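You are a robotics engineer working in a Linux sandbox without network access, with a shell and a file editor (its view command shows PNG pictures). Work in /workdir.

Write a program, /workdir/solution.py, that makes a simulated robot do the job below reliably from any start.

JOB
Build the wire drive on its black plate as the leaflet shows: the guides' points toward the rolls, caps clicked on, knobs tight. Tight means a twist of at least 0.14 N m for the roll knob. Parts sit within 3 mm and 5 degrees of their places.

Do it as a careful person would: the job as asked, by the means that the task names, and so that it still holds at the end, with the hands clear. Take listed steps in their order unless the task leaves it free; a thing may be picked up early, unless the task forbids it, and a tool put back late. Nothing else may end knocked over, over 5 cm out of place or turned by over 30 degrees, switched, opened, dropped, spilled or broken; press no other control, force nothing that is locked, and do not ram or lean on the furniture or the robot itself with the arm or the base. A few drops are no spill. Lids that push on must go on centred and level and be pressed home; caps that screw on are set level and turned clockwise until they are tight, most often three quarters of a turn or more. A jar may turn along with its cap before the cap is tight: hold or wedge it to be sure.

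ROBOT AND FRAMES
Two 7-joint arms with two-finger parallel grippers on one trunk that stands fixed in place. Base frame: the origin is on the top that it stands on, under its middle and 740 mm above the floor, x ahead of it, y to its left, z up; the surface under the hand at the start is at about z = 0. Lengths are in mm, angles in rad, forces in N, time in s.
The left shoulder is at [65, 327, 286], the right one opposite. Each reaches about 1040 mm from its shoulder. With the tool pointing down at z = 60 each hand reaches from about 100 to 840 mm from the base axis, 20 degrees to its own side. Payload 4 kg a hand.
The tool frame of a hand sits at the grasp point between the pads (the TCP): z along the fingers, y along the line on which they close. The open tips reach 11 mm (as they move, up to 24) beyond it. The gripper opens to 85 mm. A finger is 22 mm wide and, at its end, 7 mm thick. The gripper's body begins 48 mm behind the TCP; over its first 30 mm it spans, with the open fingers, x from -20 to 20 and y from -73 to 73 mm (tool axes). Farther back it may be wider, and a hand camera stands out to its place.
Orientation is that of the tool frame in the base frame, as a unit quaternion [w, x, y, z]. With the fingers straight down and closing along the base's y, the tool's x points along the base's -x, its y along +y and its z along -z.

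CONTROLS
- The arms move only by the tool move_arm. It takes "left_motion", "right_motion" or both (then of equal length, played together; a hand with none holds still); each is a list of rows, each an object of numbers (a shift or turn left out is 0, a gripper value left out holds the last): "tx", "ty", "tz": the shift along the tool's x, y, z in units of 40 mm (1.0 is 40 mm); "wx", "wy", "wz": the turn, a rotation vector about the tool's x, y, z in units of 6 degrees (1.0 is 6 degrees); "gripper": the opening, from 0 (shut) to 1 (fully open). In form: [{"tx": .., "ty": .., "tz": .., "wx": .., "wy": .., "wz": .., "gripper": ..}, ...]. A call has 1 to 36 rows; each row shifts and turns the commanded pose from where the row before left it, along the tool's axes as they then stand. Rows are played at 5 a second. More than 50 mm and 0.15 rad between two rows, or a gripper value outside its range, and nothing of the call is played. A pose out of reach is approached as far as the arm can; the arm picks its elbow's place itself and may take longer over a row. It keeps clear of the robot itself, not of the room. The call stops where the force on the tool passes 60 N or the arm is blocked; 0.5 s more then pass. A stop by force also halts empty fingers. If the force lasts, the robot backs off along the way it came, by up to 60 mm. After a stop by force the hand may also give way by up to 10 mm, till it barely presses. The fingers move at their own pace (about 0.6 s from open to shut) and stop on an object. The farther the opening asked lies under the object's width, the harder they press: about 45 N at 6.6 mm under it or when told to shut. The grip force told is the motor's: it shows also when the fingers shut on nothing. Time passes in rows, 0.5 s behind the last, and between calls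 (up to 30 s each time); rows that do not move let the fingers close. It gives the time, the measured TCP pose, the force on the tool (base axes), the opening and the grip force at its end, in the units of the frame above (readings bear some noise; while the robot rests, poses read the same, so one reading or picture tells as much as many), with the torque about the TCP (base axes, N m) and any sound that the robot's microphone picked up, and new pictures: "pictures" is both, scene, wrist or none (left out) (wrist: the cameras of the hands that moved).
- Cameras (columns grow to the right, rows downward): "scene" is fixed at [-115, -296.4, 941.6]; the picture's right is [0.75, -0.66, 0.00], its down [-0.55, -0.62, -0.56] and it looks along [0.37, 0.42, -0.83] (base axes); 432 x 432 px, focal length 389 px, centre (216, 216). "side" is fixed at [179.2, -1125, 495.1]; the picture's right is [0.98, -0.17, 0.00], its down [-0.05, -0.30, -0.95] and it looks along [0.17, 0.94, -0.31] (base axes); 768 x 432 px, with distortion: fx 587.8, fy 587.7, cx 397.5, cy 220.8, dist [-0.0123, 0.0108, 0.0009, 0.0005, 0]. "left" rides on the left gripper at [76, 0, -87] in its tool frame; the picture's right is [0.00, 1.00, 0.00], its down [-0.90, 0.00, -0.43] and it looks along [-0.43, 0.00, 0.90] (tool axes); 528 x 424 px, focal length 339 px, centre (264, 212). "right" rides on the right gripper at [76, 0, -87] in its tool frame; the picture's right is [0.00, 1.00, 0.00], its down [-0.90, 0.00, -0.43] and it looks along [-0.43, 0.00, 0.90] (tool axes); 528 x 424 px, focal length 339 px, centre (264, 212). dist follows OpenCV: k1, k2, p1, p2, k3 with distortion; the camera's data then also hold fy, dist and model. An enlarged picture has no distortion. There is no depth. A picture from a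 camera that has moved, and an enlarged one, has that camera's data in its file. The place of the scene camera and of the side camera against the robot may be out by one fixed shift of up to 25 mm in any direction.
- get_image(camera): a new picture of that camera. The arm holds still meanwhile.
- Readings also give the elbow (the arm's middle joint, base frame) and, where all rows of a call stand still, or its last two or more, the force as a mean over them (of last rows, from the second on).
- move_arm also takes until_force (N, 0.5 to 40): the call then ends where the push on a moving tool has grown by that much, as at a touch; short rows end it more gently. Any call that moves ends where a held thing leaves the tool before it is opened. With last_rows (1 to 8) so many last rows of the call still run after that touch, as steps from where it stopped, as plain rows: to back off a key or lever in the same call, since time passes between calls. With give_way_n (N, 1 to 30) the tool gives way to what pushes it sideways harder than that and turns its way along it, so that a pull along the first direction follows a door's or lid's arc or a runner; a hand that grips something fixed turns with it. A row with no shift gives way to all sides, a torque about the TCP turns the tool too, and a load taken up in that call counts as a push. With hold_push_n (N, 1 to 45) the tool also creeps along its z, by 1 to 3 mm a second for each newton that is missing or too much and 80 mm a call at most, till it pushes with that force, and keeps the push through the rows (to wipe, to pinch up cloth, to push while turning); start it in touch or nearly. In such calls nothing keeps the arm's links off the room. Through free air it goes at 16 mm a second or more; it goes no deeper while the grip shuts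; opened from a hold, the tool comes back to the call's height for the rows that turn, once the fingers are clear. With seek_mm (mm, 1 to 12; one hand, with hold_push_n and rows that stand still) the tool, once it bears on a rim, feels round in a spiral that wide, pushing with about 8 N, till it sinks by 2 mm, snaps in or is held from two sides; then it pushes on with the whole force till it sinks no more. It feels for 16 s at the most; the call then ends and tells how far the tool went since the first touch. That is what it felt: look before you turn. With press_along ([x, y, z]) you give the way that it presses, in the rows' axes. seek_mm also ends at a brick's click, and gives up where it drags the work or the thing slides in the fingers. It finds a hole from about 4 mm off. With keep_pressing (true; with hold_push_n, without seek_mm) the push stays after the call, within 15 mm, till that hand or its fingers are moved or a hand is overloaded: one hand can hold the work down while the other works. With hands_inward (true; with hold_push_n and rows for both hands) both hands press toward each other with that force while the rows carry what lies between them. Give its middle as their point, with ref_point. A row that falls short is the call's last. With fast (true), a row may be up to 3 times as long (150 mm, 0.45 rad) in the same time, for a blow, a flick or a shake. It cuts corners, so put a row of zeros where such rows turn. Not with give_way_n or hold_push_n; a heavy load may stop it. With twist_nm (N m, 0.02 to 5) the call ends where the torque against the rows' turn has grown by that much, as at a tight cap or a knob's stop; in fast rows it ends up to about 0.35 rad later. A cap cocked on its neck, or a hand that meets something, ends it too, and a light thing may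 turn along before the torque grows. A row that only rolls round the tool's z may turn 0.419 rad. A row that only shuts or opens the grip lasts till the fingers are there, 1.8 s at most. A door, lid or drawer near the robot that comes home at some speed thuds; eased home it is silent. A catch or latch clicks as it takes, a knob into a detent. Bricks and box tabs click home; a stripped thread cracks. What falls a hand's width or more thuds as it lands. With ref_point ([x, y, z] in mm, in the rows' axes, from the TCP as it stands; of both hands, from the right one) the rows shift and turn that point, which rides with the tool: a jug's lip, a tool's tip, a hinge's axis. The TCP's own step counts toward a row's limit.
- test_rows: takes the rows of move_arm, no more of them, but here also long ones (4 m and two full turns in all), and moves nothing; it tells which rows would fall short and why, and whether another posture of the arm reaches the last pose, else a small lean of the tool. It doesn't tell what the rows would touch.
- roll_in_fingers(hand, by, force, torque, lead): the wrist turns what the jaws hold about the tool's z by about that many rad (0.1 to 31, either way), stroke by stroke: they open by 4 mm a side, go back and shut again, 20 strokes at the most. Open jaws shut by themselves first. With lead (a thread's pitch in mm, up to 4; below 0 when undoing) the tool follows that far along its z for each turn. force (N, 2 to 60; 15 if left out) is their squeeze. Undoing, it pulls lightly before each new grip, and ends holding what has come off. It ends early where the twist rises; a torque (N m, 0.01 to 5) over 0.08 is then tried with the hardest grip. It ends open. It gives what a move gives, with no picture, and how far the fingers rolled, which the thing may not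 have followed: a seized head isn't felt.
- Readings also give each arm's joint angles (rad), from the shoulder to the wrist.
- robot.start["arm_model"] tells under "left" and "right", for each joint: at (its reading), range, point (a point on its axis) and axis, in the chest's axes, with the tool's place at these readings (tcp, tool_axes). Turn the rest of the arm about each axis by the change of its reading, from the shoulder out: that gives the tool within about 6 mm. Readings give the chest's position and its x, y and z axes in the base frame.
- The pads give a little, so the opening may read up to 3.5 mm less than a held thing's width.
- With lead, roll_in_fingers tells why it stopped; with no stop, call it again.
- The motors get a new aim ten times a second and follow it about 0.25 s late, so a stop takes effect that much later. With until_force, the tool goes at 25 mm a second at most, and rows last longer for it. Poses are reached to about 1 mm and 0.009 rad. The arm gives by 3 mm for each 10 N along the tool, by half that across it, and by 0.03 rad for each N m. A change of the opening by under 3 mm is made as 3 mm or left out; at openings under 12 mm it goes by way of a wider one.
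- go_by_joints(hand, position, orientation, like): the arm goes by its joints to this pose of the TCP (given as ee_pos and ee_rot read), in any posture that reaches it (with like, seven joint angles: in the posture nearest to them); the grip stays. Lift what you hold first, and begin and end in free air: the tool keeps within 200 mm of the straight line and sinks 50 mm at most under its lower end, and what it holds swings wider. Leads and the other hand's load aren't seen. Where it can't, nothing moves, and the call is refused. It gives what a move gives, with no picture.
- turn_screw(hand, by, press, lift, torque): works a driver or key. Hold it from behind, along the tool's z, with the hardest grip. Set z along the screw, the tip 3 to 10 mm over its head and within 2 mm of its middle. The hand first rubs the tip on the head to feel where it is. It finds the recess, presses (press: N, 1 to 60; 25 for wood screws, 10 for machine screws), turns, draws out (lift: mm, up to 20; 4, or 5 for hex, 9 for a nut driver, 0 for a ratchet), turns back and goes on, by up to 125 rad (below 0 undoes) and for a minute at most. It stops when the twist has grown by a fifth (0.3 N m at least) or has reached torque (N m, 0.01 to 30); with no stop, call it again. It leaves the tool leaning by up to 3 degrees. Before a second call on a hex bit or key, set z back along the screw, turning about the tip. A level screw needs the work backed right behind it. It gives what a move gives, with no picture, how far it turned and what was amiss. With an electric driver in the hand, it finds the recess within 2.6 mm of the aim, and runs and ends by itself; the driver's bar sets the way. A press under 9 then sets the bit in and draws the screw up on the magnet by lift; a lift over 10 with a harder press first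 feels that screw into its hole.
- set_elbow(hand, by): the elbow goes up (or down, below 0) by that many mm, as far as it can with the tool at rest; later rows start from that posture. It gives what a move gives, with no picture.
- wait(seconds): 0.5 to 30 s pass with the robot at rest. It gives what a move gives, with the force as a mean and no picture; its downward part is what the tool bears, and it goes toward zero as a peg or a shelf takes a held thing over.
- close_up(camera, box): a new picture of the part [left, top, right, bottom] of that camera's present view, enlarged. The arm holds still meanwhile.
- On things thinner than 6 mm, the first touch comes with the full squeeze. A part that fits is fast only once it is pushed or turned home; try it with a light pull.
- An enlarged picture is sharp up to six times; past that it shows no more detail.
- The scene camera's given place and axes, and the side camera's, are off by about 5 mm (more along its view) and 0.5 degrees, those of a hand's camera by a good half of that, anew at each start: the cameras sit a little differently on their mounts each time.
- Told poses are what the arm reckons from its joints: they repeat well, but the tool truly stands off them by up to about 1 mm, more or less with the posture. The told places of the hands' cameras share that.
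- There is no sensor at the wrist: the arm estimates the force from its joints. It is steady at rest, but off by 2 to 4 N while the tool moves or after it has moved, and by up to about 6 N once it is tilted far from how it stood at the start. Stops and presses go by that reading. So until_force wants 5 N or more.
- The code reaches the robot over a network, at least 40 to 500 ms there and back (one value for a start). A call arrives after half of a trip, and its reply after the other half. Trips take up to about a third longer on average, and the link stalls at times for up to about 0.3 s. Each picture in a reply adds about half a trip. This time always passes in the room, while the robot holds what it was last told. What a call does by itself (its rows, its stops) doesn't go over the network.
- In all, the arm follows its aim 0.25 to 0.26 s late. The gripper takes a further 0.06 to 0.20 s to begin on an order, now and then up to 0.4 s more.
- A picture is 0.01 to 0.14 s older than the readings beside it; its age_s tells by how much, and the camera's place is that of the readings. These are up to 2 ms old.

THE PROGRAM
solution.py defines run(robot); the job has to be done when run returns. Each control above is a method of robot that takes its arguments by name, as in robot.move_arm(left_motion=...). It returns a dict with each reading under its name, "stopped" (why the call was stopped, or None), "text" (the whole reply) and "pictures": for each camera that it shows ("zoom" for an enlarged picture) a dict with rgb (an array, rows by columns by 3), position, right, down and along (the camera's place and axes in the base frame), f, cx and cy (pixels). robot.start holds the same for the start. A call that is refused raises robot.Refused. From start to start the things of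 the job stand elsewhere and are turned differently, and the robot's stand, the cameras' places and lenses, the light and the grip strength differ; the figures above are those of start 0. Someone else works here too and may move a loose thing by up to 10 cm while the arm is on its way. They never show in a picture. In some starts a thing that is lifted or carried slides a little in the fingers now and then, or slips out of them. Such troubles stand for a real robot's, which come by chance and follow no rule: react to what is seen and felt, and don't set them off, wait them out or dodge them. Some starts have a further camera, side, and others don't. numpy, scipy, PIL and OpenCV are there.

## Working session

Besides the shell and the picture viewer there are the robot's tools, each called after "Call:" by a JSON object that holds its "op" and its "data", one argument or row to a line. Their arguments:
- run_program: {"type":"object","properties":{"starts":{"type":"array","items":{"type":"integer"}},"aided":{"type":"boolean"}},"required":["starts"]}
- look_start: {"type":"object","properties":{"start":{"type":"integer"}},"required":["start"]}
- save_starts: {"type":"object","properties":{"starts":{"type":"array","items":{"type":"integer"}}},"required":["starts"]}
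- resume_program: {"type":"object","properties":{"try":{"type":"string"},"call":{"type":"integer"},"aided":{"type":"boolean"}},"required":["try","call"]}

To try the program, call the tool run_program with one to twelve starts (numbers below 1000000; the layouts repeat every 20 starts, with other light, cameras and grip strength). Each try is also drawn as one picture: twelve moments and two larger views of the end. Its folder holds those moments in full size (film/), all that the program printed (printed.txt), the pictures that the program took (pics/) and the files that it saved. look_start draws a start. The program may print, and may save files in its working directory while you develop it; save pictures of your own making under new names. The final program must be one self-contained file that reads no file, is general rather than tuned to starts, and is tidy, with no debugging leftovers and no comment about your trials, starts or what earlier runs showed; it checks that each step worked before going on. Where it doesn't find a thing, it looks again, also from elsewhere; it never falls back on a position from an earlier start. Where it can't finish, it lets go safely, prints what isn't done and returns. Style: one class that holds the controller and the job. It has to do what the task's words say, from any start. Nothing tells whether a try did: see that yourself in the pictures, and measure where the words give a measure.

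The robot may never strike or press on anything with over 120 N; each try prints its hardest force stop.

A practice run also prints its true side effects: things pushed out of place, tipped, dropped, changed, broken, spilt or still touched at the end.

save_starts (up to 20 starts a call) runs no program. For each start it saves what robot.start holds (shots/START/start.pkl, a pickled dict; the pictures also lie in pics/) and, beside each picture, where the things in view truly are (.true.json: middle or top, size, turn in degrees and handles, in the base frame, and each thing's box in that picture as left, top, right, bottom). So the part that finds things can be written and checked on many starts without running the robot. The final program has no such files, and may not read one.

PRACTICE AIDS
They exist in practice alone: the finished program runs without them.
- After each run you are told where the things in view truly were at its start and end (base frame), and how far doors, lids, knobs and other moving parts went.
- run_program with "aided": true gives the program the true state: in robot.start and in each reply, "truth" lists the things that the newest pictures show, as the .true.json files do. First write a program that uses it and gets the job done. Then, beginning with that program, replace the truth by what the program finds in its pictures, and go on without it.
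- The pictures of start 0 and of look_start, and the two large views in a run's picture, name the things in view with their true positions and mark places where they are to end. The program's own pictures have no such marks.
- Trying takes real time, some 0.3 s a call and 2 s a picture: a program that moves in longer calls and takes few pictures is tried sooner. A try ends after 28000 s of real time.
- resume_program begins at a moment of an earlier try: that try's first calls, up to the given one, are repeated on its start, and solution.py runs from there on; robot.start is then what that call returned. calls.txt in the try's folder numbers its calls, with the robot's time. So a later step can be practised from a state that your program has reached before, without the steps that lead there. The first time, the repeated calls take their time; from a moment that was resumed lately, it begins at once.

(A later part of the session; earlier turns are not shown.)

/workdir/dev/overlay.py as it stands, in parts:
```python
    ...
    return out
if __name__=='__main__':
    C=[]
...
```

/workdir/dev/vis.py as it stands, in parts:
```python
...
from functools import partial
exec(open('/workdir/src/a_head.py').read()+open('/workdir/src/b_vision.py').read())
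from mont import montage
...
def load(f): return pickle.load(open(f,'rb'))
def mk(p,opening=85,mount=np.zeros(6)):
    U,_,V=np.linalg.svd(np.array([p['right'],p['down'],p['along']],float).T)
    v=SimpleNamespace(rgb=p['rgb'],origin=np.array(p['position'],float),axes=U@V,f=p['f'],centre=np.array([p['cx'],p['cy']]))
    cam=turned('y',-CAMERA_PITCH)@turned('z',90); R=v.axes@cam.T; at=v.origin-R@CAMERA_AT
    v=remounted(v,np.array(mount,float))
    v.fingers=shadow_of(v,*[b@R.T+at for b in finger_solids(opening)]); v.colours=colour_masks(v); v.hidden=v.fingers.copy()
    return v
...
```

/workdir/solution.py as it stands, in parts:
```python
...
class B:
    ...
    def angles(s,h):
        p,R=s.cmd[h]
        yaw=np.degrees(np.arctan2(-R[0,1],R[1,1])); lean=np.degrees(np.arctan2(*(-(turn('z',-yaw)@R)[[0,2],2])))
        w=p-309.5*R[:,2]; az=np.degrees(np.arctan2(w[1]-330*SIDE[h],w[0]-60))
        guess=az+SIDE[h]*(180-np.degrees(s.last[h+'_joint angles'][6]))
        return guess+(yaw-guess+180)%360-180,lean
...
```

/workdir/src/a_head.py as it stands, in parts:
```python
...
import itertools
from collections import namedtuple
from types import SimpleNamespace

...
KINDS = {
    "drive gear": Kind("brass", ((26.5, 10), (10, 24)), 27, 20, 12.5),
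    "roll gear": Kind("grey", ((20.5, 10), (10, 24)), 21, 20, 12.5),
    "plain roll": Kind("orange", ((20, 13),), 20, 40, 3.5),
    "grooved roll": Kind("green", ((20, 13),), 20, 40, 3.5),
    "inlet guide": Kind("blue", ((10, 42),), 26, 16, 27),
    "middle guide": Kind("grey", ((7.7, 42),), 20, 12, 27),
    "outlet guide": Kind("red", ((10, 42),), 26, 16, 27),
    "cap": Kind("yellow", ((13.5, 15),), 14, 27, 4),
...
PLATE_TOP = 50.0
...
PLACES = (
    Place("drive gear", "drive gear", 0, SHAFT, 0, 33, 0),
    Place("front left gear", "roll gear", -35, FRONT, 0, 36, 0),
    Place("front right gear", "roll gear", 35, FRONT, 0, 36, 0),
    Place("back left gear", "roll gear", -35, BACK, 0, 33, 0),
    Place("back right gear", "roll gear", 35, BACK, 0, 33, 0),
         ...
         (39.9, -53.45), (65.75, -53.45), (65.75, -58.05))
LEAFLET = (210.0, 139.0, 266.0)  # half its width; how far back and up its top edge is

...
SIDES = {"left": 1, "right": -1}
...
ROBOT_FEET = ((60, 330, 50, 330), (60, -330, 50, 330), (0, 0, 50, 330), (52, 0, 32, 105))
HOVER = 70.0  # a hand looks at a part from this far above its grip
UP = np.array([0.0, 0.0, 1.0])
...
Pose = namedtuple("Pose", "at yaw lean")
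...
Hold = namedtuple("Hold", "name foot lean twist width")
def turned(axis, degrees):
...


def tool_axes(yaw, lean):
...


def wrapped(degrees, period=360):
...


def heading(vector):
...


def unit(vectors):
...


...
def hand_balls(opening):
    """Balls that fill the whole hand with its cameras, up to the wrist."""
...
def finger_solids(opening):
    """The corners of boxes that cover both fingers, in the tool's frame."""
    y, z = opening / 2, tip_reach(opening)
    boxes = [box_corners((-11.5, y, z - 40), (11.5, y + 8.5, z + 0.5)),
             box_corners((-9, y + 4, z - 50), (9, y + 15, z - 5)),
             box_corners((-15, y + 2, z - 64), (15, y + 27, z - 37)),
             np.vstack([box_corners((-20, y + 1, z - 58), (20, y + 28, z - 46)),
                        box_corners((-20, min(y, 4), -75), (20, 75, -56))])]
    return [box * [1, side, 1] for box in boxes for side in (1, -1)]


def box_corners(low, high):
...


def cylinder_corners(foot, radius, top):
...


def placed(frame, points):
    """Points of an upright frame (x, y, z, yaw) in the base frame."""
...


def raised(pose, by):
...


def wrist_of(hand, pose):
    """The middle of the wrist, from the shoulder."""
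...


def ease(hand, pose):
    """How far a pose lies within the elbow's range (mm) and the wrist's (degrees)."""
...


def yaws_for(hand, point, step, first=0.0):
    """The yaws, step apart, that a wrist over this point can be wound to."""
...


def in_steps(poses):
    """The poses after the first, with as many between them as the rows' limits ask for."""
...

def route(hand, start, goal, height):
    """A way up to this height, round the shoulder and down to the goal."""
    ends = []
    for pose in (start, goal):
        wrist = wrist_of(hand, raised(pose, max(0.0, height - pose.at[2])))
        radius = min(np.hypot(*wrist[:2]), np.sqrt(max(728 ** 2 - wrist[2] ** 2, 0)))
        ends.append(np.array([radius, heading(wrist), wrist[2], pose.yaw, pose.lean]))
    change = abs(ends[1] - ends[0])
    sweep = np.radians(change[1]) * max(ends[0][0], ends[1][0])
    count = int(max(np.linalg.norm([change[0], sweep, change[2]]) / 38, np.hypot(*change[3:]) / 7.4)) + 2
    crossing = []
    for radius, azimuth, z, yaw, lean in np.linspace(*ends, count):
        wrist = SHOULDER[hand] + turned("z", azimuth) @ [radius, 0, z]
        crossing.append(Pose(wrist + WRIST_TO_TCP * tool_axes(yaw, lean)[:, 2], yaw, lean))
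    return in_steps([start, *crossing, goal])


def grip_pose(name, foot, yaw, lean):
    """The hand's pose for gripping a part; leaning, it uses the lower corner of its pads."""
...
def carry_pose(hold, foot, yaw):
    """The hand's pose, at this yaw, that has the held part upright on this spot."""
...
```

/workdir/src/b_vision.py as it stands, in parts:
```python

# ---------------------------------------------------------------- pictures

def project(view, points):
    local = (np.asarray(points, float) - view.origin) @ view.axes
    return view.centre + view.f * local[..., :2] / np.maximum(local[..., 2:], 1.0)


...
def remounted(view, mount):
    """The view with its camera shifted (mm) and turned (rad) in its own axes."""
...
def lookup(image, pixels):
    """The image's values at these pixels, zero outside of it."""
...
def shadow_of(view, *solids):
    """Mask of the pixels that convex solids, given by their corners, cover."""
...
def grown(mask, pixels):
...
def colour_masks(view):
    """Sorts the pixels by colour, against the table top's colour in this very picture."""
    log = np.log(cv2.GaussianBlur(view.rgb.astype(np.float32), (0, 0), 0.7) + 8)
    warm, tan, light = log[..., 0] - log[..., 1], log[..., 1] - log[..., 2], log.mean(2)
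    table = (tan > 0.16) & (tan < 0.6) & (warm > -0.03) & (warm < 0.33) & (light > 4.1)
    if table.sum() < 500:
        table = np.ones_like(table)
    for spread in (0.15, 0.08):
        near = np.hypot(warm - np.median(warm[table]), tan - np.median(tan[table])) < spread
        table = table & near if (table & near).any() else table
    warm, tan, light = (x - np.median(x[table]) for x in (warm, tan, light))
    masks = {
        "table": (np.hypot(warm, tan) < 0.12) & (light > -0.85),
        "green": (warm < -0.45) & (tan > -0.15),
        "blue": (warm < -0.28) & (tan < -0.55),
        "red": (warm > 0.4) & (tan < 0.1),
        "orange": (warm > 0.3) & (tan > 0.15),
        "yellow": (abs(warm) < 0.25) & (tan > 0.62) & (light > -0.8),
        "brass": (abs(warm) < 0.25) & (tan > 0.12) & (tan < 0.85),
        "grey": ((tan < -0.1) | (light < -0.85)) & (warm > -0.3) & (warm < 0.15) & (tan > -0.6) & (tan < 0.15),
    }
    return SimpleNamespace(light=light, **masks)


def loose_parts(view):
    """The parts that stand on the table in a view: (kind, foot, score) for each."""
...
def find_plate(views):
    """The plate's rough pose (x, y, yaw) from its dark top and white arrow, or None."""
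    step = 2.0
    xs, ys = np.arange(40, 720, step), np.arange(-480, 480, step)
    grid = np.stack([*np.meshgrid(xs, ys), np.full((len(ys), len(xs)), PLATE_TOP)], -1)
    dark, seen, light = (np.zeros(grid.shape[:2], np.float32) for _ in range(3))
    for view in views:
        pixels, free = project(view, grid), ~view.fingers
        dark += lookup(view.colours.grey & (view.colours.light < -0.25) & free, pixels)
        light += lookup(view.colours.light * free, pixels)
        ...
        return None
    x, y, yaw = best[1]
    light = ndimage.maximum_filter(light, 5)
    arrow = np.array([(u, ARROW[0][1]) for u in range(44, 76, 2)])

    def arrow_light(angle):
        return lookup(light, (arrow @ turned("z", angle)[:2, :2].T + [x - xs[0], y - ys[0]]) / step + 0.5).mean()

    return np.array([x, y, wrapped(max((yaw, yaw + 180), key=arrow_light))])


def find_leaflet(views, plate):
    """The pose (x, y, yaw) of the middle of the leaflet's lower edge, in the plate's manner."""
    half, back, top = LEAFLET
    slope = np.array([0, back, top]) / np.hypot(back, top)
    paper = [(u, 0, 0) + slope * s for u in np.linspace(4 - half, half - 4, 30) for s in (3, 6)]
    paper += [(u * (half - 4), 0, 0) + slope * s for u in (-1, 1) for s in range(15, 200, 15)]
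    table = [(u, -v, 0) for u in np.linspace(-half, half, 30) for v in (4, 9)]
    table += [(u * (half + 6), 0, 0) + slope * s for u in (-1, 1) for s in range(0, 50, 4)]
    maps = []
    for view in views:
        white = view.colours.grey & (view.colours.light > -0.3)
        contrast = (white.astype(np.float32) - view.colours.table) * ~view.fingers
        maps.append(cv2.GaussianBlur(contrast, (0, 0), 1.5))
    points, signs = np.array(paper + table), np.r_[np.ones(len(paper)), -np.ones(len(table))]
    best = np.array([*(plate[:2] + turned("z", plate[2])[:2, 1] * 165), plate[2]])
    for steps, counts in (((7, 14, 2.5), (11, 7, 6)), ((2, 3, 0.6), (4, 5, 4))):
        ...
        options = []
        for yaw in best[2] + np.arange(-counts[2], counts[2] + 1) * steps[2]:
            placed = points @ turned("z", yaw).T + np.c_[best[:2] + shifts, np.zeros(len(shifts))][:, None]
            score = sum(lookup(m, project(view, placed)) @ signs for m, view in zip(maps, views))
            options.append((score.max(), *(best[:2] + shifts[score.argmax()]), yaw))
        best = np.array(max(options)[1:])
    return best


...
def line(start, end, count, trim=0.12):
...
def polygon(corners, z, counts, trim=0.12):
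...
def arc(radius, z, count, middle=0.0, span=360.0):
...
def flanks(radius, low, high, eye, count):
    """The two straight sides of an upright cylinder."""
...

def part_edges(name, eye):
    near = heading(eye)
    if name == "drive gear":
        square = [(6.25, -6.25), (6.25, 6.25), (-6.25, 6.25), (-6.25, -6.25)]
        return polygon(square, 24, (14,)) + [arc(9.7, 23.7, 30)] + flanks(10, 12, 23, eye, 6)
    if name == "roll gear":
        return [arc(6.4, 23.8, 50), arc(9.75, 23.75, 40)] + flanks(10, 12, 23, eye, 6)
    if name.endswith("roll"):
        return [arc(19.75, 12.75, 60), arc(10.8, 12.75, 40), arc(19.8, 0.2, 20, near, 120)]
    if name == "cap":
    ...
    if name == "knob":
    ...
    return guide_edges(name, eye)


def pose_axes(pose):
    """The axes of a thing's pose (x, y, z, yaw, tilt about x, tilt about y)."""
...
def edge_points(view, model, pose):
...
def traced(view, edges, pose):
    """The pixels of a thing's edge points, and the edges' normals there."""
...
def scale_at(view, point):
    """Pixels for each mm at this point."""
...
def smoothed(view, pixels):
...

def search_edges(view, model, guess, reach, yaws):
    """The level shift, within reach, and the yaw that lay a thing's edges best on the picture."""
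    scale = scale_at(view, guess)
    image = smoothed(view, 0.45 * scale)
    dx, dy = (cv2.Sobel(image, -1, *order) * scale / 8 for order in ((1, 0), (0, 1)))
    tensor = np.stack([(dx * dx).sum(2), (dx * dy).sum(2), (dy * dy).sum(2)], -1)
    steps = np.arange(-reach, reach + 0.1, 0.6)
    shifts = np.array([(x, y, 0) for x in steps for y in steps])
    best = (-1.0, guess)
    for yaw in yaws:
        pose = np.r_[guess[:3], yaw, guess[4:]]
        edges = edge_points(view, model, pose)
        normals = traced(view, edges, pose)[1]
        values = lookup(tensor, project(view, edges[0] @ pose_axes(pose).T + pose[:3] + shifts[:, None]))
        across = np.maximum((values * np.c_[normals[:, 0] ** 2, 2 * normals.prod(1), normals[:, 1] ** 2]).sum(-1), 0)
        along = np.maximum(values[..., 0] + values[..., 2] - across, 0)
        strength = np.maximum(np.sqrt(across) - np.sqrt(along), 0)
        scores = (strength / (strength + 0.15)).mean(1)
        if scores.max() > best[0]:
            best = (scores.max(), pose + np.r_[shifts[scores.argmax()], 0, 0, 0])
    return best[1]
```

View /workdir/dev/m1.png

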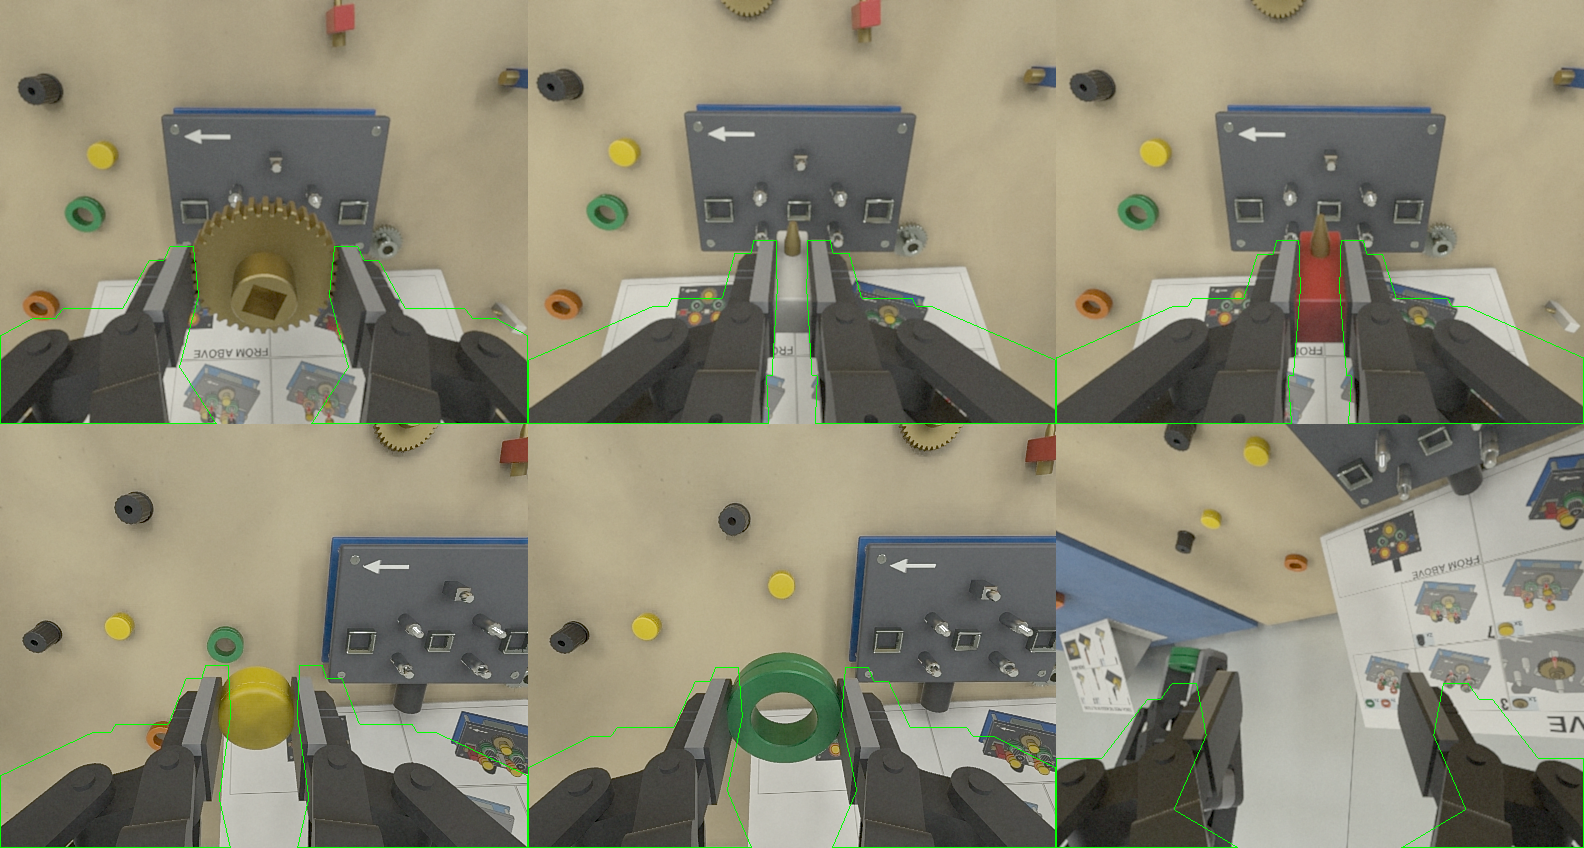

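```bash
cd /workdir; python3 - <<'EOF'
s=open('src/a_head.py').read()
s=s.replace('''             box_corners((-15, y + 2, z - 64), (15, y + 27, z - 37)),
             np.vstack([box_corners((-20, y + 1, z - 58), (20, y + 28, z - 46)),
                        box_corners((-20, min(y, 4), -75), (20, 75, -56))])]''','''             box_corners((-14, y + 2, z - 64), (14, y + 26, z - 42)),
             np.vstack([box_corners((-18, y + 1, z - 62), (18, y + 28, z - 52)),
                        box_corners((-18, min(y, 4), -80), (18, 72, -66))])]''')
s=s.replace("from collections import namedtuple\n","from collections import Counter, namedtuple\nfrom functools import partial\n")
open('src/a_head.py','w').write(s)
s=open('src/b_vision.py').read()
s=s.replace('''def project(view, points):''','''def camera_axes(picture):
    return Rotation.from_matrix(np.array([picture["right"], picture["down"], picture["along"]]).T).as_matrix()


def project(view, points):''',1)
s=s.replace('''"""The plate's rough pose (x, y, yaw) from its dark top and white arrow, or None."""''','''"""The plate's rough frame, from its dark top and white arrow, or None."""''')
s=s.replace("return np.array([x, y, wrapped(max((yaw, yaw + 180), key=arrow_light))])","return np.array([x, y, PLATE_TOP, wrapped(max((yaw, yaw + 180), key=arrow_light))])")
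s=s.replace('''"""The pose (x, y, yaw) of the middle of the leaflet's lower edge, in the plate's manner."""''','''"""The leaflet's frame: origin in the middle of its lower edge, y away from its reader."""''')
s=s.replace('''best = np.array([*(plate[:2] + turned("z", plate[2])[:2, 1] * 165), plate[2]])''','''best = np.array([*placed(plate, [0, 165, 0])[:2], plate[3]])''')
s=s.replace('''            placed = points @ turned("z", yaw).T + np.c_[best[:2] + shifts, np.zeros(len(shifts))][:, None]
            score = sum(lookup(m, project(view, placed)) @ signs for m, view in zip(maps, views))''','''            spots = points @ turned("z", yaw).T + np.c_[best[:2] + shifts, np.zeros(len(shifts))][:, None]
            score = sum(lookup(m, project(view, spots)) @ signs for m, view in zip(maps, views))''')
s=s.replace('''        best = np.array(max(options)[1:])
    return best
''','''        best = np.array(max(options)[1:])
    return np.array([*best[:2], 0.0, best[2]])
''')
s=s.replace('''"blue": (warm < -0.28) & (tan < -0.55),''','''"blue": (warm < -0.2) & (tan < -0.55),''')
s=s.replace('''    return SimpleNamespace(light=light, **masks)''','''    vivid = masks["green"] | masks["blue"] | masks["red"]
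    masks["grey"] &= ~grown(cv2.morphologyEx(vivid.astype(np.uint8), cv2.MORPH_OPEN, np.ones((3, 3))), 2)
    return SimpleNamespace(light=light, **masks)''')
# dimensions
s=s.replace('''square = [(6.25, -6.25), (6.25, 6.25), (-6.25, 6.25), (-6.25, -6.25)]
        return polygon(square, 24, (14,)) + [arc(9.7, 23.7, 30)] + flanks(10, 12, 23, eye, 6)''','''square = [(5.65, -5.65), (5.65, 5.65), (-5.65, 5.65), (-5.65, -5.65)]
        return polygon(square, 24, (14,)) + [arc(10.5, 23.7, 30)] + flanks(10.7, 12, 23, eye, 6)''')
s=s.replace("return [arc(6.4, 23.8, 50), arc(9.75, 23.75, 40)] + flanks(10, 12, 23, eye, 6)","return [arc(6.4, 23.8, 50), arc(10.5, 23.75, 40)] + flanks(10.7, 12, 23, eye, 6)")
s=s.replace("return [arc(19.75, 12.75, 60), arc(10.8, 12.75, 40), arc(19.8, 0.2, 20, near, 120)]","return [arc(20, 12.75, 60), arc(11.7, 12.75, 40), arc(20, 0.2, 20, near, 120)]")
s=s.replace('''def part_edges(name, eye):''','''def nozzle_edges(name, eye):
    """The flanks of a guide's point, along +x, and of the thick fitting opposite."""
    face, edges = KINDS[name].width / 2 + 1, []
    for start, end, radii in ((face + 1, face + 5, (3.6, 3.6)), (face + 7, face + 16, (3.3, 1.4)),
                              (-face - 1, -face - 8, (5.5, 5.5))):
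        if eye[0] * np.sign(start) > -25:
            aside = unit(np.cross([1, 0, 0], eye - 17 * UP))
            edges += [line([start, 0, 17] + side * radii[0] * aside, [end, 0, 17] + side * radii[1] * aside, 8)
                      for side in (1, -1)]
    return edges


def part_edges(name, eye):''')
a=s.index('def search_edges')
s=s[:a]+'''def search_edges(view, model, guess, reach, yaws):
    """The level shift, within reach, and the yaw that lay a thing's edges best on the picture."""
    scale = scale_at(view, guess)
    image = smoothed(view, 0.45 * scale)
    dx, dy = (cv2.Sobel(image, -1, *order) * scale / 8 for order in ((1, 0), (0, 1)))
    tensor = np.stack([(dx * dx).sum(2), (dx * dy).sum(2), (dy * dy).sum(2)], -1)
    steps = np.arange(-reach, reach + 0.1, 0.6)
    shifts = np.array([(x, y, 0) for x in steps for y in steps])
    best = (-1.0, guess)
    for yaw in yaws:
        pose = np.r_[guess[:3], yaw, guess[4:]]
        edges = edge_points(view, model, pose)
        normals = traced(view, edges, pose)[1]
        values = lookup(tensor, project(view, edges[0] @ pose_axes(pose).T + pose[:3] + shifts[:, None]))
        across = np.maximum((values * np.c_[normals[:, 0] ** 2, 2 * normals.prod(1), normals[:, 1] ** 2]).sum(-1), 0)
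        along = np.maximum(values[..., 0] + values[..., 2] - across, 0)
        strength = np.maximum(np.sqrt(across) - np.sqrt(along), 0)
        scores = (strength / (strength + 0.15)).mean(1)
        if scores.max() > best[0]:
            best = (scores.max(), pose + np.r_[shifts[scores.argmax()], 0, 0, 0])
    return best[1]


def measure_standing(view, name, foot):
    """The pose of a part that stands near this spot, and the share of its edges that show."""
    period = {"drive gear": 90}.get(name, 180 if "guide" in name else 0)
    model = partial(part_edges, name)
    guess = search_edges(view, model, np.r_[foot, 0, 0, 0], 7.2, range(0, period + 1, 6))
    pose, share = fit_edges([view], model, guess, [2, 2, 0.7, 5 if period else 0], (1.5, 0.9, 0.6), 0.15)
    if name in ("inlet guide", "outlet guide"):
        pose[3] = search_edges(view, partial(nozzle_edges, name), pose[:6], 0, (pose[3], pose[3] + 180))[3]
    return pose[:6], share
'''
open('src/b_vision.py','w').write(s)
EOF
cat > src/c_job.py <<'EOF'


# ------------------------------------------------------------------ the job

class WireDriveBuilder:
    """The robot, what is known of the table, and the steps of the job.

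    A step that fails raises RuntimeError with the reason.
    """

    def __init__(self, robot):
        self.robot = robot
        self.reading = robot.start
        self.plate = self.leaflet = None  # frames (x, y, z, yaw)
        self.loose = []                   # the parts seen on the table
        self.built = []                   # the places that are filled
        self.hand = None                  # the hand at work; the other one is parked
        self.hold = None
        self.mount = {hand: np.zeros(6) for hand in SIDES}
        self.lever = {}
        for hand in SIDES:
            picture = robot.start["pictures"][hand]
            self.lever[hand] = (picture["position"] - self.tool(hand)[0]) @ camera_axes(picture)

    # ---- readings

    def tool(self, hand=None):
        at, rotation = (self.reading[f"{hand or self.hand}_ee_{key}"] for key in ("pos", "rot"))
        return np.array(at, float), Rotation.from_quat(np.roll(rotation, -1)).as_matrix()

    def pose(self):
        at, axes = self.tool()
        yaw = heading(axes[:, 1]) - 90
        pose = Pose(at, yaw, heading((turned("z", -yaw) @ -axes[:, 2])[[2, 0]]))
        winding = 180 - np.degrees(self.reading[self.hand + "_joint angles"][6])
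        wound = heading(wrist_of(self.hand, pose)) + SIDES[self.hand] * winding
        return pose._replace(yaw=wound + wrapped(yaw - wound))

    def opening(self):
        return self.reading[self.hand + "_width"]

    # ---- room to move

    def distances(self, points, skip=None):
        """How far each point is from the nearest thing on the table."""
        posts = list(ROBOT_FEET)
        for part in self.loose:
            kind = KINDS[part.name]
            if part is not skip:
                posts += [(*part.foot[:2], *c) for c in kind.body + (((kind.reach, 23),) if "guide" in part.name else ())]
        for place in PLACES:
            x, y, z = placed(self.plate, place[2:5])
            if place in self.built:
                posts += [(x, y, radius, z + top) for radius, top in KINDS[place.kind].body]
            elif "gear" in place.kind:
                posts.append((x, y, 6, PLATE_TOP + place.entry))
        posts = np.array(posts, float)
        aside = [np.hypot(points[:, :1] - posts[:, 0], points[:, 1:2] - posts[:, 1]) - posts[:, 2]]
        above = [points[:, 2:] - posts[:, 3]]
        local = (points - self.plate[:3]) @ turned("z", self.plate[3])
        for low, high in PLATE_BOXES:
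            aside.append(np.maximum(low - local, local - high)[:, :2].max(1, keepdims=True))
            above.append(local[:, 2:] - high[2])
        half, back, top = LEAFLET
        x, y, z = ((points - self.leaflet[:3]) @ turned("z", self.leaflet[3])).T[..., None]
        aside.append(np.maximum(abs(x) - half, y - 1.45 * back) - 3)
        above.append(np.maximum((z * back - y * top) / np.hypot(back, top), z - top) - 3)
        aside, above = np.hstack(aside), np.hstack(above)
        outside = np.hypot(np.maximum(aside, 0), np.maximum(above, 0))
        return np.minimum((outside + np.minimum(np.maximum(aside, above), 0)).min(1), points[:, 2] + 8)

    def room(self, poses, opening, skip=None, laden=False):
        """The least gap that the hand, and if laden its part, leaves at any of these poses."""
        balls = hand_balls(opening)
        if laden:
            reach = KINDS[self.hold.name].reach
            up = tool_axes(0, self.hold.lean)[2]
            rim = cylinder_corners(np.zeros(3), reach - 5, 0)[::2] @ tool_axes(0, self.hold.lean)
            balls = np.vstack([balls, np.c_[self.hold.foot + rim + 5 * up, np.full(len(rim), 5)]])
        centres = np.vstack([pose.at + balls[:, :3] @ tool_axes(pose.yaw, pose.lean).T for pose in poses])
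        return (self.distances(centres, skip) - np.tile(balls[:, 3], len(poses))).min()

    # ---- moving

    def rows(self, path):
        at, axes = self.tool()
        rows = []
        for pose in path:
            goal = tool_axes(pose.yaw, pose.lean)
            step = np.r_[(pose.at - at) @ axes / 40, Rotation.from_matrix(axes.T @ goal).as_rotvec(degrees=True) / 6]
            rows.append(dict(zip(("tx", "ty", "tz", "wx", "wy", "wz"), step.tolist())))
            at, axes = pose.at, goal
        return rows

    def play(self, rows, **options):
        self.reading = self.robot.move_arm(**{self.hand + "_motion": rows}, **options)

    def follow(self, path, **options):
        """Plays a path and lets the arm settle; tells whether it got to the end."""
        for first in range(0, len(path), 34):
            piece = path[first:first + 34]
            self.play(self.rows(piece) + [{"tz": 0}] * 2, **options)
            at, axes = self.tool()
            turn = Rotation.from_matrix(axes.T @ tool_axes(*piece[-1][1:])).magnitude()
            if self.reading["stopped"] or np.linalg.norm(at - piece[-1].at) > 4 or turn > 0.03:
                return False
        return True

    def glide(self, goal, **options):
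        return self.follow(in_steps([self.pose(), goal]), **options)

    def set_opening(self, width):
        self.play([{"gripper": float(np.clip(width / 85, 0, 1))}])

    def way_to(self, goal):
        """The lowest route to the goal that keeps clear of things."""
        start = self.pose()
        if self.leaflet is None:
            return route(self.hand, start, goal, 360)
        room = partial(self.room, opening=self.opening(), laden=self.hold is not None)
        wanted = min(15, room([start]) - 1, room([goal]) - 1)
        routes = [route(self.hand, start, goal, height) for height in (0, 130, 165, 210, 270, 345)]
        return max(routes, key=lambda path: min(wanted, room(in_between([start, *path]))))

    def travel(self, goal):
        """Takes the hand through free air to the goal; tells whether it got there."""
        for _ in range(2):
            if self.follow(self.way_to(goal)):
                return True
            if self.reading["stopped"]:
                break
            self.raise_elbow()
        return False

    def raise_elbow(self):
        self.reading = self.robot.set_elbow(hand=self.hand, by=300)

    def park(self):
        side = SIDES[self.hand]
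        self.travel(Pose(np.array([175.0, 640.0 * side, 300.0]), 180.0 * side, 0.0))

    def use(self, hand):
        if hand != self.hand:
            self.park()
            self.hand = hand

    # ---- looking

    def view_of(self, picture):
        at, tool = self.tool()
        axes = camera_axes(picture)
        view = SimpleNamespace(rgb=picture["rgb"], origin=at + axes @ self.lever[self.hand], axes=axes,
                               f=picture["f"], centre=np.array([picture["cx"], picture["cy"]], float))
        view = remounted(view, self.mount[self.hand])
        view.fingers = shadow_of(view, *(solid @ tool.T + at for solid in finger_solids(self.opening())))
        return view

    def look(self):
        """A picture of the hand's camera; what it shows goes into the list of loose parts."""
        view = self.view_of(self.robot.get_image(camera=self.hand)["pictures"][self.hand])
        view.fingers = grown(view.fingers, 2 if self.mount[self.hand].any() else 14)
        if self.hold:
            at, axes = self.tool()
            kind = KINDS[self.hold.name]
            corners = cylinder_corners(-3 * UP, kind.reach + 3, kind.body[-1][1] + 6) @ tool_axes(0, self.hold.lean)
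            view.fingers |= shadow_of(view, (corners + self.hold.foot) @ axes.T + at)
        view.colours = colour_masks(view)
        if self.leaflet is not None:
            self.take_stock(view)
        return view

    def zoom(self, view, point, span):
        """An enlarged picture, about span mm high, round this point of the present view."""
        size = np.array(view.rgb.shape[1::-1], float)
        half = size / np.clip(size[1] / (span * scale_at(view, point)), 1.2, 6) / 2
        middle = np.clip(project(view, point), half, size - half)
        box = np.r_[middle - half, middle + half].tolist()
        return self.view_of(self.robot.close_up(camera=self.hand, box=box)["pictures"]["zoom"])

    def view_pose(self, point, distance, yaw, lean):
        """The hand's pose that has this point straight ahead of its camera."""
        camera = self.tool()[1].T @ camera_axes(self.robot.start["pictures"][self.hand])
        return Pose(point - tool_axes(yaw, lean) @ self.camera[self.hand] @ (self.lever[self.hand] + distance * UP), yaw, lean)

    def take_stock(self, view):
        half, back, top = LEAFLET
        solids = [placed(self.plate, box_corners(*box)) for box in PLATE_BOXES]
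        solids.append(placed(self.plate, box_corners((-90, -62, 0), (90, 60, 52))))
        solids.append(placed(self.leaflet, [(x, *yz) for x in (-half, half) for yz in ((0, 0), (back, top), (1.4 * back, 0))]))
        solids += [cylinder_corners(np.array([x, y, 0]), radius, 130) for x, y, radius, _ in ROBOT_FEET]
        view.hidden = view.fingers | grown(shadow_of(view, *solids), 2)
        for part in list(self.loose):
            outline = shadow_of(view, *(cylinder_corners(part.foot, *c) for c in KINDS[part.name].body))
            seen = outline & ~view.hidden
            if seen.sum() > 300 * scale_at(view, part.foot) ** 2 > 0 and view.colours.table[seen].mean() > 0.8:
                self.forget(part)
        for name, foot, score in loose_parts(view):
            error = 0.015 * np.linalg.norm(foot - view.origin) / score
            part = next((p for p in self.loose if np.linalg.norm(p.foot - foot) < 18), None)
            if part is None:
                part = SimpleNamespace(votes=Counter(), foot=foot, error=error, yaw=None)
                self.loose.append(part)
            elif error < part.error or np.linalg.norm(part.foot - foot) > error + part.error + 4:
                part.foot, part.error = foot, error
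            part.votes[name] += 1 / error
            part.name = part.votes.most_common(1)[0][0]

    def forget(self, part):
        self.loose = [other for other in self.loose if other is not part]

    def scan(self, spots):
        """Pictures from high above these spots (x, y on the hand's own side, yaw)."""
        side, views = SIDES[self.hand], []
        for x, y, yaw in spots:
            self.travel(self.view_pose(np.array([x, y * side, 0.0]), 460, yaw * side, 25))
            views.append(self.look())
        return views

    def survey(self):
        """Finds the plate, the leaflet and the parts, and learns how the cameras sit."""
        for self.hand in SIDES:
            self.glide(raised(self.pose(), 60))
            self.travel(Pose(np.array([380.0, 330.0 * SIDES[self.hand], 380.0]), 60.0 * SIDES[self.hand], 0.0))
            self.raise_elbow()
            self.park()
        views = {hand: [] for hand in SIDES}
        for spots in SCANS:
            for hand in reversed(SIDES):
                self.use(hand)
                views[hand] += self.scan(spots)
            self.plate = find_plate(sum(views.values(), []))
            if self.plate is not None:
                break
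        else:
            raise RuntimeError("the plate is nowhere to be seen")
        self.leaflet = find_leaflet(sum(views.values(), []), self.plate)
        for hand in SIDES:
            self.use(hand)
            self.calibrate()
        self.loose = []
        for hand in SIDES:
            for view in views[hand]:
                self.take_stock(remounted(view, self.mount[hand]))

    def calibrate(self):
        """Sees the plate from all sides, which tells its place apart from the camera's mount."""
        views = []
        for yaw in yaws_for(self.hand, self.plate[:3], 90, self.plate[3] + 45)[::SIDES[self.hand]]:
            pose = Pose(self.plate[:3] + turned("z", yaw) @ [12, 0, 160], yaw, 0.0)
            if ease(self.hand, pose) > 0 and self.travel(pose):
                views.append(self.look())
        if len(views) < 2:
            raise RuntimeError(f"the {self.hand} hand can't get round the plate")
        spread = [10, 10, 0, 5, 0, 0, 3, 3, 3, 0.01, 0.01, 0.01]
        state, share = fit_edges(views, plate_edges, self.plate, spread, (9, 6, 4, 2.5, 1.5, 1), 0.2)
        if share < 0.45:
            raise RuntimeError("the plate doesn't look as it should")
        self.plate, self.mount[self.hand] = state[:4], state[6:]

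    # ---- picking up

    def grips(self, part, hands=SIDES):
        """The ways to grip a part, as (merit, hand, pose, width)."""
        kind, options = KINDS[part.name], []
        square = "guide" in part.name and part.yaw is not None
        for hand, lean in itertools.product(hands, (0, 12, 22, 30, 38)):
            for yaw in yaws_for(hand, part.foot, 90, part.yaw) if square else yaws_for(hand, part.foot, 15):
                pose = grip_pose(part.name, part.foot, yaw, lean)
                width = kind.width + (2 if square and abs(wrapped(yaw - part.yaw, 180)) > 45 else 0)
                slack = min(ease(hand, pose), ease(hand, raised(pose, HOVER)))
                if slack > 0:
                    room = self.room([raised(pose, z) for z in (0, 15, 35, HOVER)], width + 10, part)
                    merit = 4 * min(room, 2) + min(room, 9) + min(slack, 60) / 15 - (8 + lean / 5 if lean else 0)
                    merit -= np.linalg.norm(wrist_of(hand, pose)[:2]) / 400 + (hand != self.hand)
                    if hand == self.hand:
                        merit -= min(abs(yaw - self.pose().yaw), 60) / 60
                    if room > -1:
                        options.append((merit, hand, pose, width))
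        return options

    def inspect(self, part):
        """Measures the part under the hand; tells whether it is what it was taken for."""
        view = self.look()
        if not any(other is part for other in self.loose):
            return False
        close = self.zoom(view, part.foot + KINDS[part.name].body[-1][1] / 2 * UP, 2 * KINDS[part.name].reach + 22)
        alike = [name for name in KINDS if KINDS[name].colour == KINDS[part.name].colour]
        share, name, pose = max(((share, name, pose) for name in alike
                                 for pose, share in [measure_standing(close, name, part.foot)]), key=lambda r: r[0])
        if share < 0.45:
            self.forget(part)
            return False
        part.name, part.votes, part.error = name, Counter({name: 10}), 0.5
        part.foot, part.yaw = pose[:3] * [1, 1, 0], pose[3]
        return True

    def pick(self, name):
        """Takes a part of this kind from the table."""
        for _ in range(8):
            options = [(*grip, part) for part in self.loose if part.name == name for grip in self.grips(part)]
            if not options:
                self.search(name)
                continue
            _, hand, pose, width, part = max(options, key=lambda option: option[0])
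            self.use(hand)
            self.set_opening(width + 10)
            if not (self.travel(raised(pose, HOVER)) and self.inspect(part) and part.name == name):
                continue
            options = self.grips(part, [hand])
            if not options:
                continue
            _, _, final, width = max(options, key=lambda option: option[0])
            if final.lean == pose.lean and self.grip(part, final, width):
                return
        raise RuntimeError(f"no {name} could be picked up")

    def grip(self, part, pose, width):
        if abs(self.opening() - width - 10) > 3:
            self.set_opening(width + 10)
        if not self.travel(raised(pose, HOVER)):
            return False
        self.glide(raised(pose, 30))
        if self.glide(pose, until_force=12):
            self.set_opening(0)
            if -3.5 < self.opening() - width < 2.5:
                at, axes = self.tool()
                foot = (part.foot - at) @ axes * [1, 0, 1]
                self.hold = Hold(part.name, foot, self.pose().lean, part.yaw - pose.yaw, self.opening())
                self.forget(part)
        if not self.hold:
            self.set_opening(width + 10)
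        self.glide(raised(pose, HOVER))
        return self.hold is not None

    def search(self, name):
        """Looks over the table again until a part of this kind shows."""
        for spots, hand in itertools.product(SCANS, sorted(SIDES, key=lambda hand: hand != self.hand)):
            self.use(hand)
            for spot in spots:
                self.scan([spot])
                if any(part.name == name and self.grips(part) for part in self.loose):
                    return
        raise RuntimeError(f"no {name} is to be seen within reach")

    # ---- carrying

    def check_hold(self):
        if self.opening() < self.hold.width - 4:
            name, self.hold = self.hold.name, None
            raise RuntimeError(f"the {name} slipped out of the fingers")

    def carry(self, goal):
        arrived = self.travel(goal)
        self.check_hold()
        if not arrived:
            raise RuntimeError(f"the hand can't get there with the {self.hold.name}")

    def measure_hold(self, view):
        """Finds where the part sits in the fingers now."""
        hold, (at, axes), now = self.hold, self.tool(), self.pose()
        kind, model = KINDS[hold.name], partial(part_edges, hold.name)
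        tilt = Rotation.from_matrix(turned("z", now.yaw) @ turned("y", now.lean - hold.lean) @ turned("z", hold.twist))
        about_x, about_y, yaw = tilt.as_euler("XYZ", degrees=True)
        guess = np.r_[at + axes @ hold.foot, yaw, about_x, about_y]
        close = self.zoom(view, guess[:3] + kind.body[-1][1] * 0.6 * UP, 2 * kind.body[-1][0] + 22)
        close.fingers[:] = False
        keyed = hold.name == "drive gear" or "guide" in hold.name
        guess = search_edges(close, model, guess, 3.6, [yaw + turn for turn in ((-6, 0, 6) if keyed else (0,))])
        pose, share = fit_edges([close], model, guess, [2, 2, 2, 4 if keyed else 0, 1, 1], (1.5, 0.9, 0.6, 0.6), 0.15)
        if share < 0.4:
            raise RuntimeError(f"the {hold.name} doesn't show in the fingers as it should")
        own = axes.T @ pose_axes(pose)
        lean = heading([-own[2, 2], own[0, 2]])
        twist = heading(tool_axes(0, lean) @ own[:, 0])
        self.hold = hold._replace(foot=(pose[:3] - at) @ axes, lean=lean, twist=twist)

    def release(self):
        self.set_opening(self.hold.width + 8)
        self.hold = None

    def put_down(self):
        """Stands the held part on a free spot that an upright hand can take it from."""
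        hold, start = self.hold, self.pose()
        spots = np.array([(x, y, 0.0) for x in range(140, 540, 20) for y in range(-480, 500, 20)])
        free = np.min([self.distances(spots + [0, 0, 100]), self.distances(spots + [0, 0, 45]) + 20], axis=0)
        options = []
        for spot in spots:
            for yaw in yaws_for(self.hand, spot, 45):
                pass

    # ---- fitting

    def seats(self, place):
        """The hand's poses that have the held part home in its place, the best one first."""
        foot = placed(self.plate, place[2:5])
        step = {"drive gear": 90, "inlet guide": 360, "middle guide": 180, "outlet guide": 360}.get(place.kind)
        first = self.plate[3] + (place.facing - self.hold.twist if step else 0)
        options = []
        for yaw in yaws_for(self.hand, foot, step or 15, first):
            pose = carry_pose(self.hold, foot, yaw)
            slack = min(ease(self.hand, pose), ease(self.hand, raised(pose, HOVER)))
            room = self.room([raised(pose, z) for z in (0, 10, 25)], self.hold.width + 8)
            if slack > 0 and room > 0:
                options.append((min(room, 5) + min(slack, 80) / 20 - abs(yaw - self.pose().yaw) / 150, pose))
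        return [pose for _, pose in sorted(options, key=lambda option: -option[0])]

    def locate_plate(self, view):
        """The plate's frame as this very view has it."""
        state, share = fit_edges([view], plate_edges, self.plate, [1, 1, 0, 0.3], (2, 1.2, 0.9), 0.2)
        return state[:4] if share > 0.35 else self.plate

    def fit(self, place):
        """Puts the held part into its place."""
        seats = self.seats(place)
        if not seats:
            raise RuntimeError(f"the hand can't reach the place of the {place.name}")
        self.carry(raised(seats[0], 58 - place.z))
        view = self.look()
        self.measure_hold(view)
        plate = self.locate_plate(view)
        home = carry_pose(self.hold, placed(plate, place[2:5]), seats[0].yaw)
        if place.kind == "drive gear" or "guide" in place.kind:
            turn = wrapped(plate[3] + place.facing - self.hold.twist - home.yaw, 90)
            home = carry_pose(self.hold, placed(plate, place[2:5]), home.yaw + turn)
        for gap in (9, 4):
            self.glide(raised(home, place.entry - place.z + gap))
        self.check_hold()
        self.glide(raised(home, -1), until_force=8)
        if place.kind == "knob":
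            self.screw_down(home)
        else:
            self.push_home(home, place)
        self.built.append(place)
        self.glide(raised(self.pose(), 62 - place.z))

    def push_home(self, home, place):
        self.play([{"tz": 0}] * 8, hold_push_n=25 if place.kind == "cap" else 12)
        if self.pose().at[2] > home.at[2] + 2:
            self.play([{"tz": 0}] * 4, hold_push_n=15, seek_mm=4)
        if self.pose().at[2] > home.at[2] + 2:
            raise RuntimeError(f"the {place.name} doesn't go home")
        self.release()

    def screw_down(self, home):
        self.play([{"tz": 0}] * 4, hold_push_n=6)
        self.hold = None
        for _ in range(3):
            self.reading = self.robot.roll_in_fingers(hand=self.hand, by=25, force=15, torque=0.22, lead=1.0)
            if self.reading["stopped"]:
                return

    def build(self):
        try:
            self.survey()
            for place in PLACES:
                self.pick(place.kind)
                self.fit(place)
        except (RuntimeError, self.robot.Refused) as trouble:
            print(f"Stopped: {trouble}.")
            print("Not fitted:", ", ".join(place.name for place in PLACES if place not in self.built))
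        self.park()


def run(robot):
    WireDriveBuilder(robot).build()
EOF
python3 - <<'EOF'
s=open('/workdir/src/c_job.py').read()
s=s.replace('''        camera = self.tool()[1].T @ camera_axes(self.robot.start["pictures"][self.hand])
        return Pose(point - tool_axes(yaw, lean) @ self.camera[self.hand] @ (self.lever[self.hand] + distance * UP), yaw, lean)''','''        ahead = self.camera[self.hand] @ (self.lever[self.hand] + [0, 0, distance])
        return Pose(point - tool_axes(yaw, lean) @ ahead, yaw, lean)''')
s=s.replace('''        self.lever = {}
        for hand in SIDES:
            picture = robot.start["pictures"][hand]
            self.lever[hand] = (picture["position"] - self.tool(hand)[0]) @ camera_axes(picture)
''','''        self.camera = {}                  # each hand camera's axes in the tool's frame
        self.lever = {}                   # and its place from the TCP, in its own axes
        for hand in SIDES:
            picture, (at, axes) = robot.start["pictures"][hand], self.tool(hand)
            self.camera[hand] = axes.T @ camera_axes(picture)
            self.lever[hand] = (picture["position"] - at) @ camera_axes(picture)
''')
open('/workdir/src/c_job.py','w').write(s)
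s=open('/workdir/src/a_head.py').read()
s=s.replace('''LEAFLET = (''','''PLATE_BOXES = (((-103, -73, -50), (103, 73, 1)), ((-17, 60, -50), (17, 118, -11)))  # the housing, the motor
LEAFLET = (''')
s=s.replace('''HOVER = 70.0''','''# Rounds of spots (x, y on a hand's own side, yaw) from above which the table is searched.
SCANS = (((300, 450, 180), (520, 380, 135), (400, 0, 90), (250, 130, 90)),
         ((150, 520, 150), (450, 500, 100), (560, 200, 200), (330, 200, 220), (120, 100, 30)))
HOVER = 70.0''')
s=s.replace('''def route(hand''','''def in_between(poses):
    """The poses, with two more between each pair."""
    return [Pose(*(p + (q - p) * k / 3 for p, q in zip(a, b))) for a, b in zip(poses, poses[1:]) for k in (1, 2, 3)]


def route(hand''')
open('/workdir/src/a_head.py','w').write(s)
EOF
cat > dev/harness.py <<'EOF'


# ---- DEV HARNESS
import pickle as _pk, time as _tm, traceback as _tb, os as _os
np.set_printoptions(suppress=True, precision=2, linewidth=200)
_LOG = []; _REC = []; _FITS = []; _ST = dict(depth=0, n=0, t=0.0)
def _log(*a): _LOG.append(f"{_ST['n']:4d} {_ST['t']:6.1f} " + '  ' * _ST['depth'] + ' '.join(_fmt(x) for x in a))
def _fmt(x):
    if isinstance(x, Place): return x.name
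    if isinstance(x, Pose): return f"P({x.at[0]:.1f},{x.at[1]:.1f},{x.at[2]:.1f},y{x.yaw:.1f},l{x.lean:.1f})"
    if isinstance(x, Hold): return f"H({x.name},{x.foot},l{x.lean:.1f},t{x.twist:.1f},w{x.width})"
    if isinstance(x, SimpleNamespace): return 'view' if hasattr(x, 'rgb') else f"<{x.name} {x.foot[:2].round(1)}>"
    if isinstance(x, (float, np.floating)): return f"{x:.2f}"
    if isinstance(x, (list, tuple)): return '[' + ' '.join(_fmt(y) for y in x[:20]) + ']'
    return str(x)
class _Spy:
    def __init__(s, r): s._r = r; s.start = r.start; s.Refused = r.Refused; _REC.append(('start', {}, _pack(r.start)))
    def __getattr__(s, name):
        def call(**kw):
            try: rep = getattr(s._r, name)(**kw)
            except s.Refused as e:
                _REC.append((name, kw, str(e))); _log('REFUSED', name, e); raise
            _ST['n'] += 1; _ST['t'] = rep.get('t', _ST['t']); _REC.append((name, kw, _pack(rep)))
            h = kw.get('hand') or kw.get('camera') or ('left' if 'left_motion' in kw else 'right')
            if h + '_ee_pos' in rep:
                o = {k: v for k, v in kw.items() if not k.endswith('motion') and k != 'hand'}
                rows = kw.get(h + '_motion', [])
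                extra = {k: v for k, v in rep.items() if not k.startswith(('left_', 'right_', 'chest')) and k not in ('text', 't', 'pictures', 'truth') and v is not None}
                _log('>', name[:4], h[0], len(rows), o or '', rep[h + '_ee_pos'], 'F', rep[h + '_wrist_force'], 'w', rep[h + '_width'], 'j', np.array(rep[h + '_joint angles']), extra or '')
                if name == 'roll_in_fingers' or 'seek_mm' in kw or 'short' in rep['text']: _log('  TEXT', [l for l in rep['text'].split('\n') if not l.startswith(('left_', 'right_', 'chest'))])
            elif name == 'test_rows': _log('> test', rep['text'][:200])
            else: _log('>', name)
            return rep
        return call
def _pack(rep):
    rep = dict(rep)
    rep['pictures'] = {k: {**p, 'rgb': cv2.imencode('.png', p['rgb'], [cv2.IMWRITE_PNG_COMPRESSION, 1])[1]} for k, p in (rep.get('pictures') or {}).items()}
    return rep
def _wrap(name, after=None):
    f = getattr(WireDriveBuilder, name)
    def g(self, *a, **k):
        _log(name.upper(), *a); _ST['depth'] += 1
        try:
            r = f(self, *a, **k)
            if after: _log('=', after(self, r))
            return r
        except RuntimeError as e:
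            _log('!!', e); raise
        finally: _ST['depth'] -= 1
    setattr(WireDriveBuilder, name, g)
for _n, _a in dict(survey=lambda s, r: [s.plate, s.leaflet, s.loose], calibrate=lambda s, r: [s.plate, s.mount[s.hand][:3], s.mount[s.hand][3:] * 1000],
                   pick=lambda s, r: s.hold, inspect=lambda s, r: r, grip=lambda s, r: r, search=lambda s, r: s.loose, travel=lambda s, r: r,
                   measure_hold=lambda s, r: s.hold, locate_plate=lambda s, r: r - s.plate, fit=None, push_home=None, screw_down=None, put_down=None,
                   install=None, recover=None, confirm=lambda s, r: r, right_part=None, turn_over=None, forget=None).items():
    if hasattr(WireDriveBuilder, _n): _wrap(_n, _a)
_fit_edges = fit_edges
def fit_edges(views, model, guess, spread, reaches, blur):
    state, share = _fit_edges(views, model, guess, spread, reaches, blur)
    name = model.args[0] if hasattr(model, 'args') else 'plate'
    _log('fit_edges', name, state[:6], 'd', state[:len(guess)][:6] - np.array(guess)[:6], 'share', share)
    _FITS.append(dict(n=_ST['n'], name=name, views=views, state=state, share=share, guess=guess, spread=spread))
    return state, share
def run(robot):
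    t0 = _tm.process_time()
    try:
        b = WireDriveBuilder(_Spy(robot)); globals()['_B'] = b
        exec(globals().get('_MAIN', 'b.build()'))
    except Exception:
        _LOG.append(_tb.format_exc()); print(_tb.format_exc()[-600:])
    if not globals().get('_REPLAY'):
        open('log.txt', 'w').write('\n'.join(_LOG) + '\n'); _pk.dump(_REC, open('rec.pkl', 'wb'))
    print('calls', _ST['n'], 't', _ST['t'], 'cpu', round(_tm.process_time() - t0), 'troubles', [l.split('!!')[1] for l in _LOG if '!!' in l][:8])
EOF
cat > dev/build.sh <<'EOF'
#!/bin/bash
# dev/build.sh [final | extra-file]
cd /workdir
cat src/a_head.py src/b_vision.py src/c_job.py > solution.py
if [ "$1" != final ]; then cat dev/harness.py $1 >> solution.py; fi
python3 -m py_compile solution.py && wc -l solution.py
EOF
chmod +x dev/build.sh
cat > dev/replay.py <<'EOF'
"""python -i / exec: replay(run_dir) runs the present source against recorded replies"""
import sys,pickle,json,time,glob,os; sys.path.insert(0,'/workdir/dev')
import cv2, numpy as np
class End(BaseException): pass
class Refused(Exception): pass
def unpack(rep):
    rep=dict(rep); rep['pictures']={k:{**p,'rgb':cv2.imdecode(p['rgb'],1)} for k,p in rep['pictures'].items()}; return rep
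class Fake:
    Refused=Refused
    def __init__(s,rec,upto): s.rec=rec; s.i=0; s.upto=upto; s.start=unpack(rec[0][2])
    def __getattr__(s,name):
        def call(**kw):
            s.i+=1
            if s.i>=len(s.rec) or s.i>s.upto: raise End('end')
            n,k,rep=s.rec[s.i]
            if n!=name or set(k)!=set(kw): raise End(f'diverged at {s.i}: {n} {list(k)} vs {name} {list(kw)}')
            if isinstance(rep,str): raise Refused(rep)
            return unpack(rep)
        return call
def replay(d,upto=1e9,own=True):
    d=d if os.path.isdir(str(d)) else glob.glob(f'/workdir/runs/{int(d):03d}_*')[0]
    src=open(d+'/solution.py').read() if own else ''.join(open('/workdir/'+f).read() for f in('src/a_head.py','src/b_vision.py','src/c_job.py','dev/harness.py'))
    G={'_REPLAY':True,'__name__':'sol'}; exec(compile(src,'sol','exec'),G); G['_pack']=lambda r:None
    try: G['run'](Fake(pickle.load(open(d+'/rec.pkl','rb')),upto))
    except End as e: print('replay:',e)
    return G
EOF
dev/build.sh
```

```text
1130 solution.py
```

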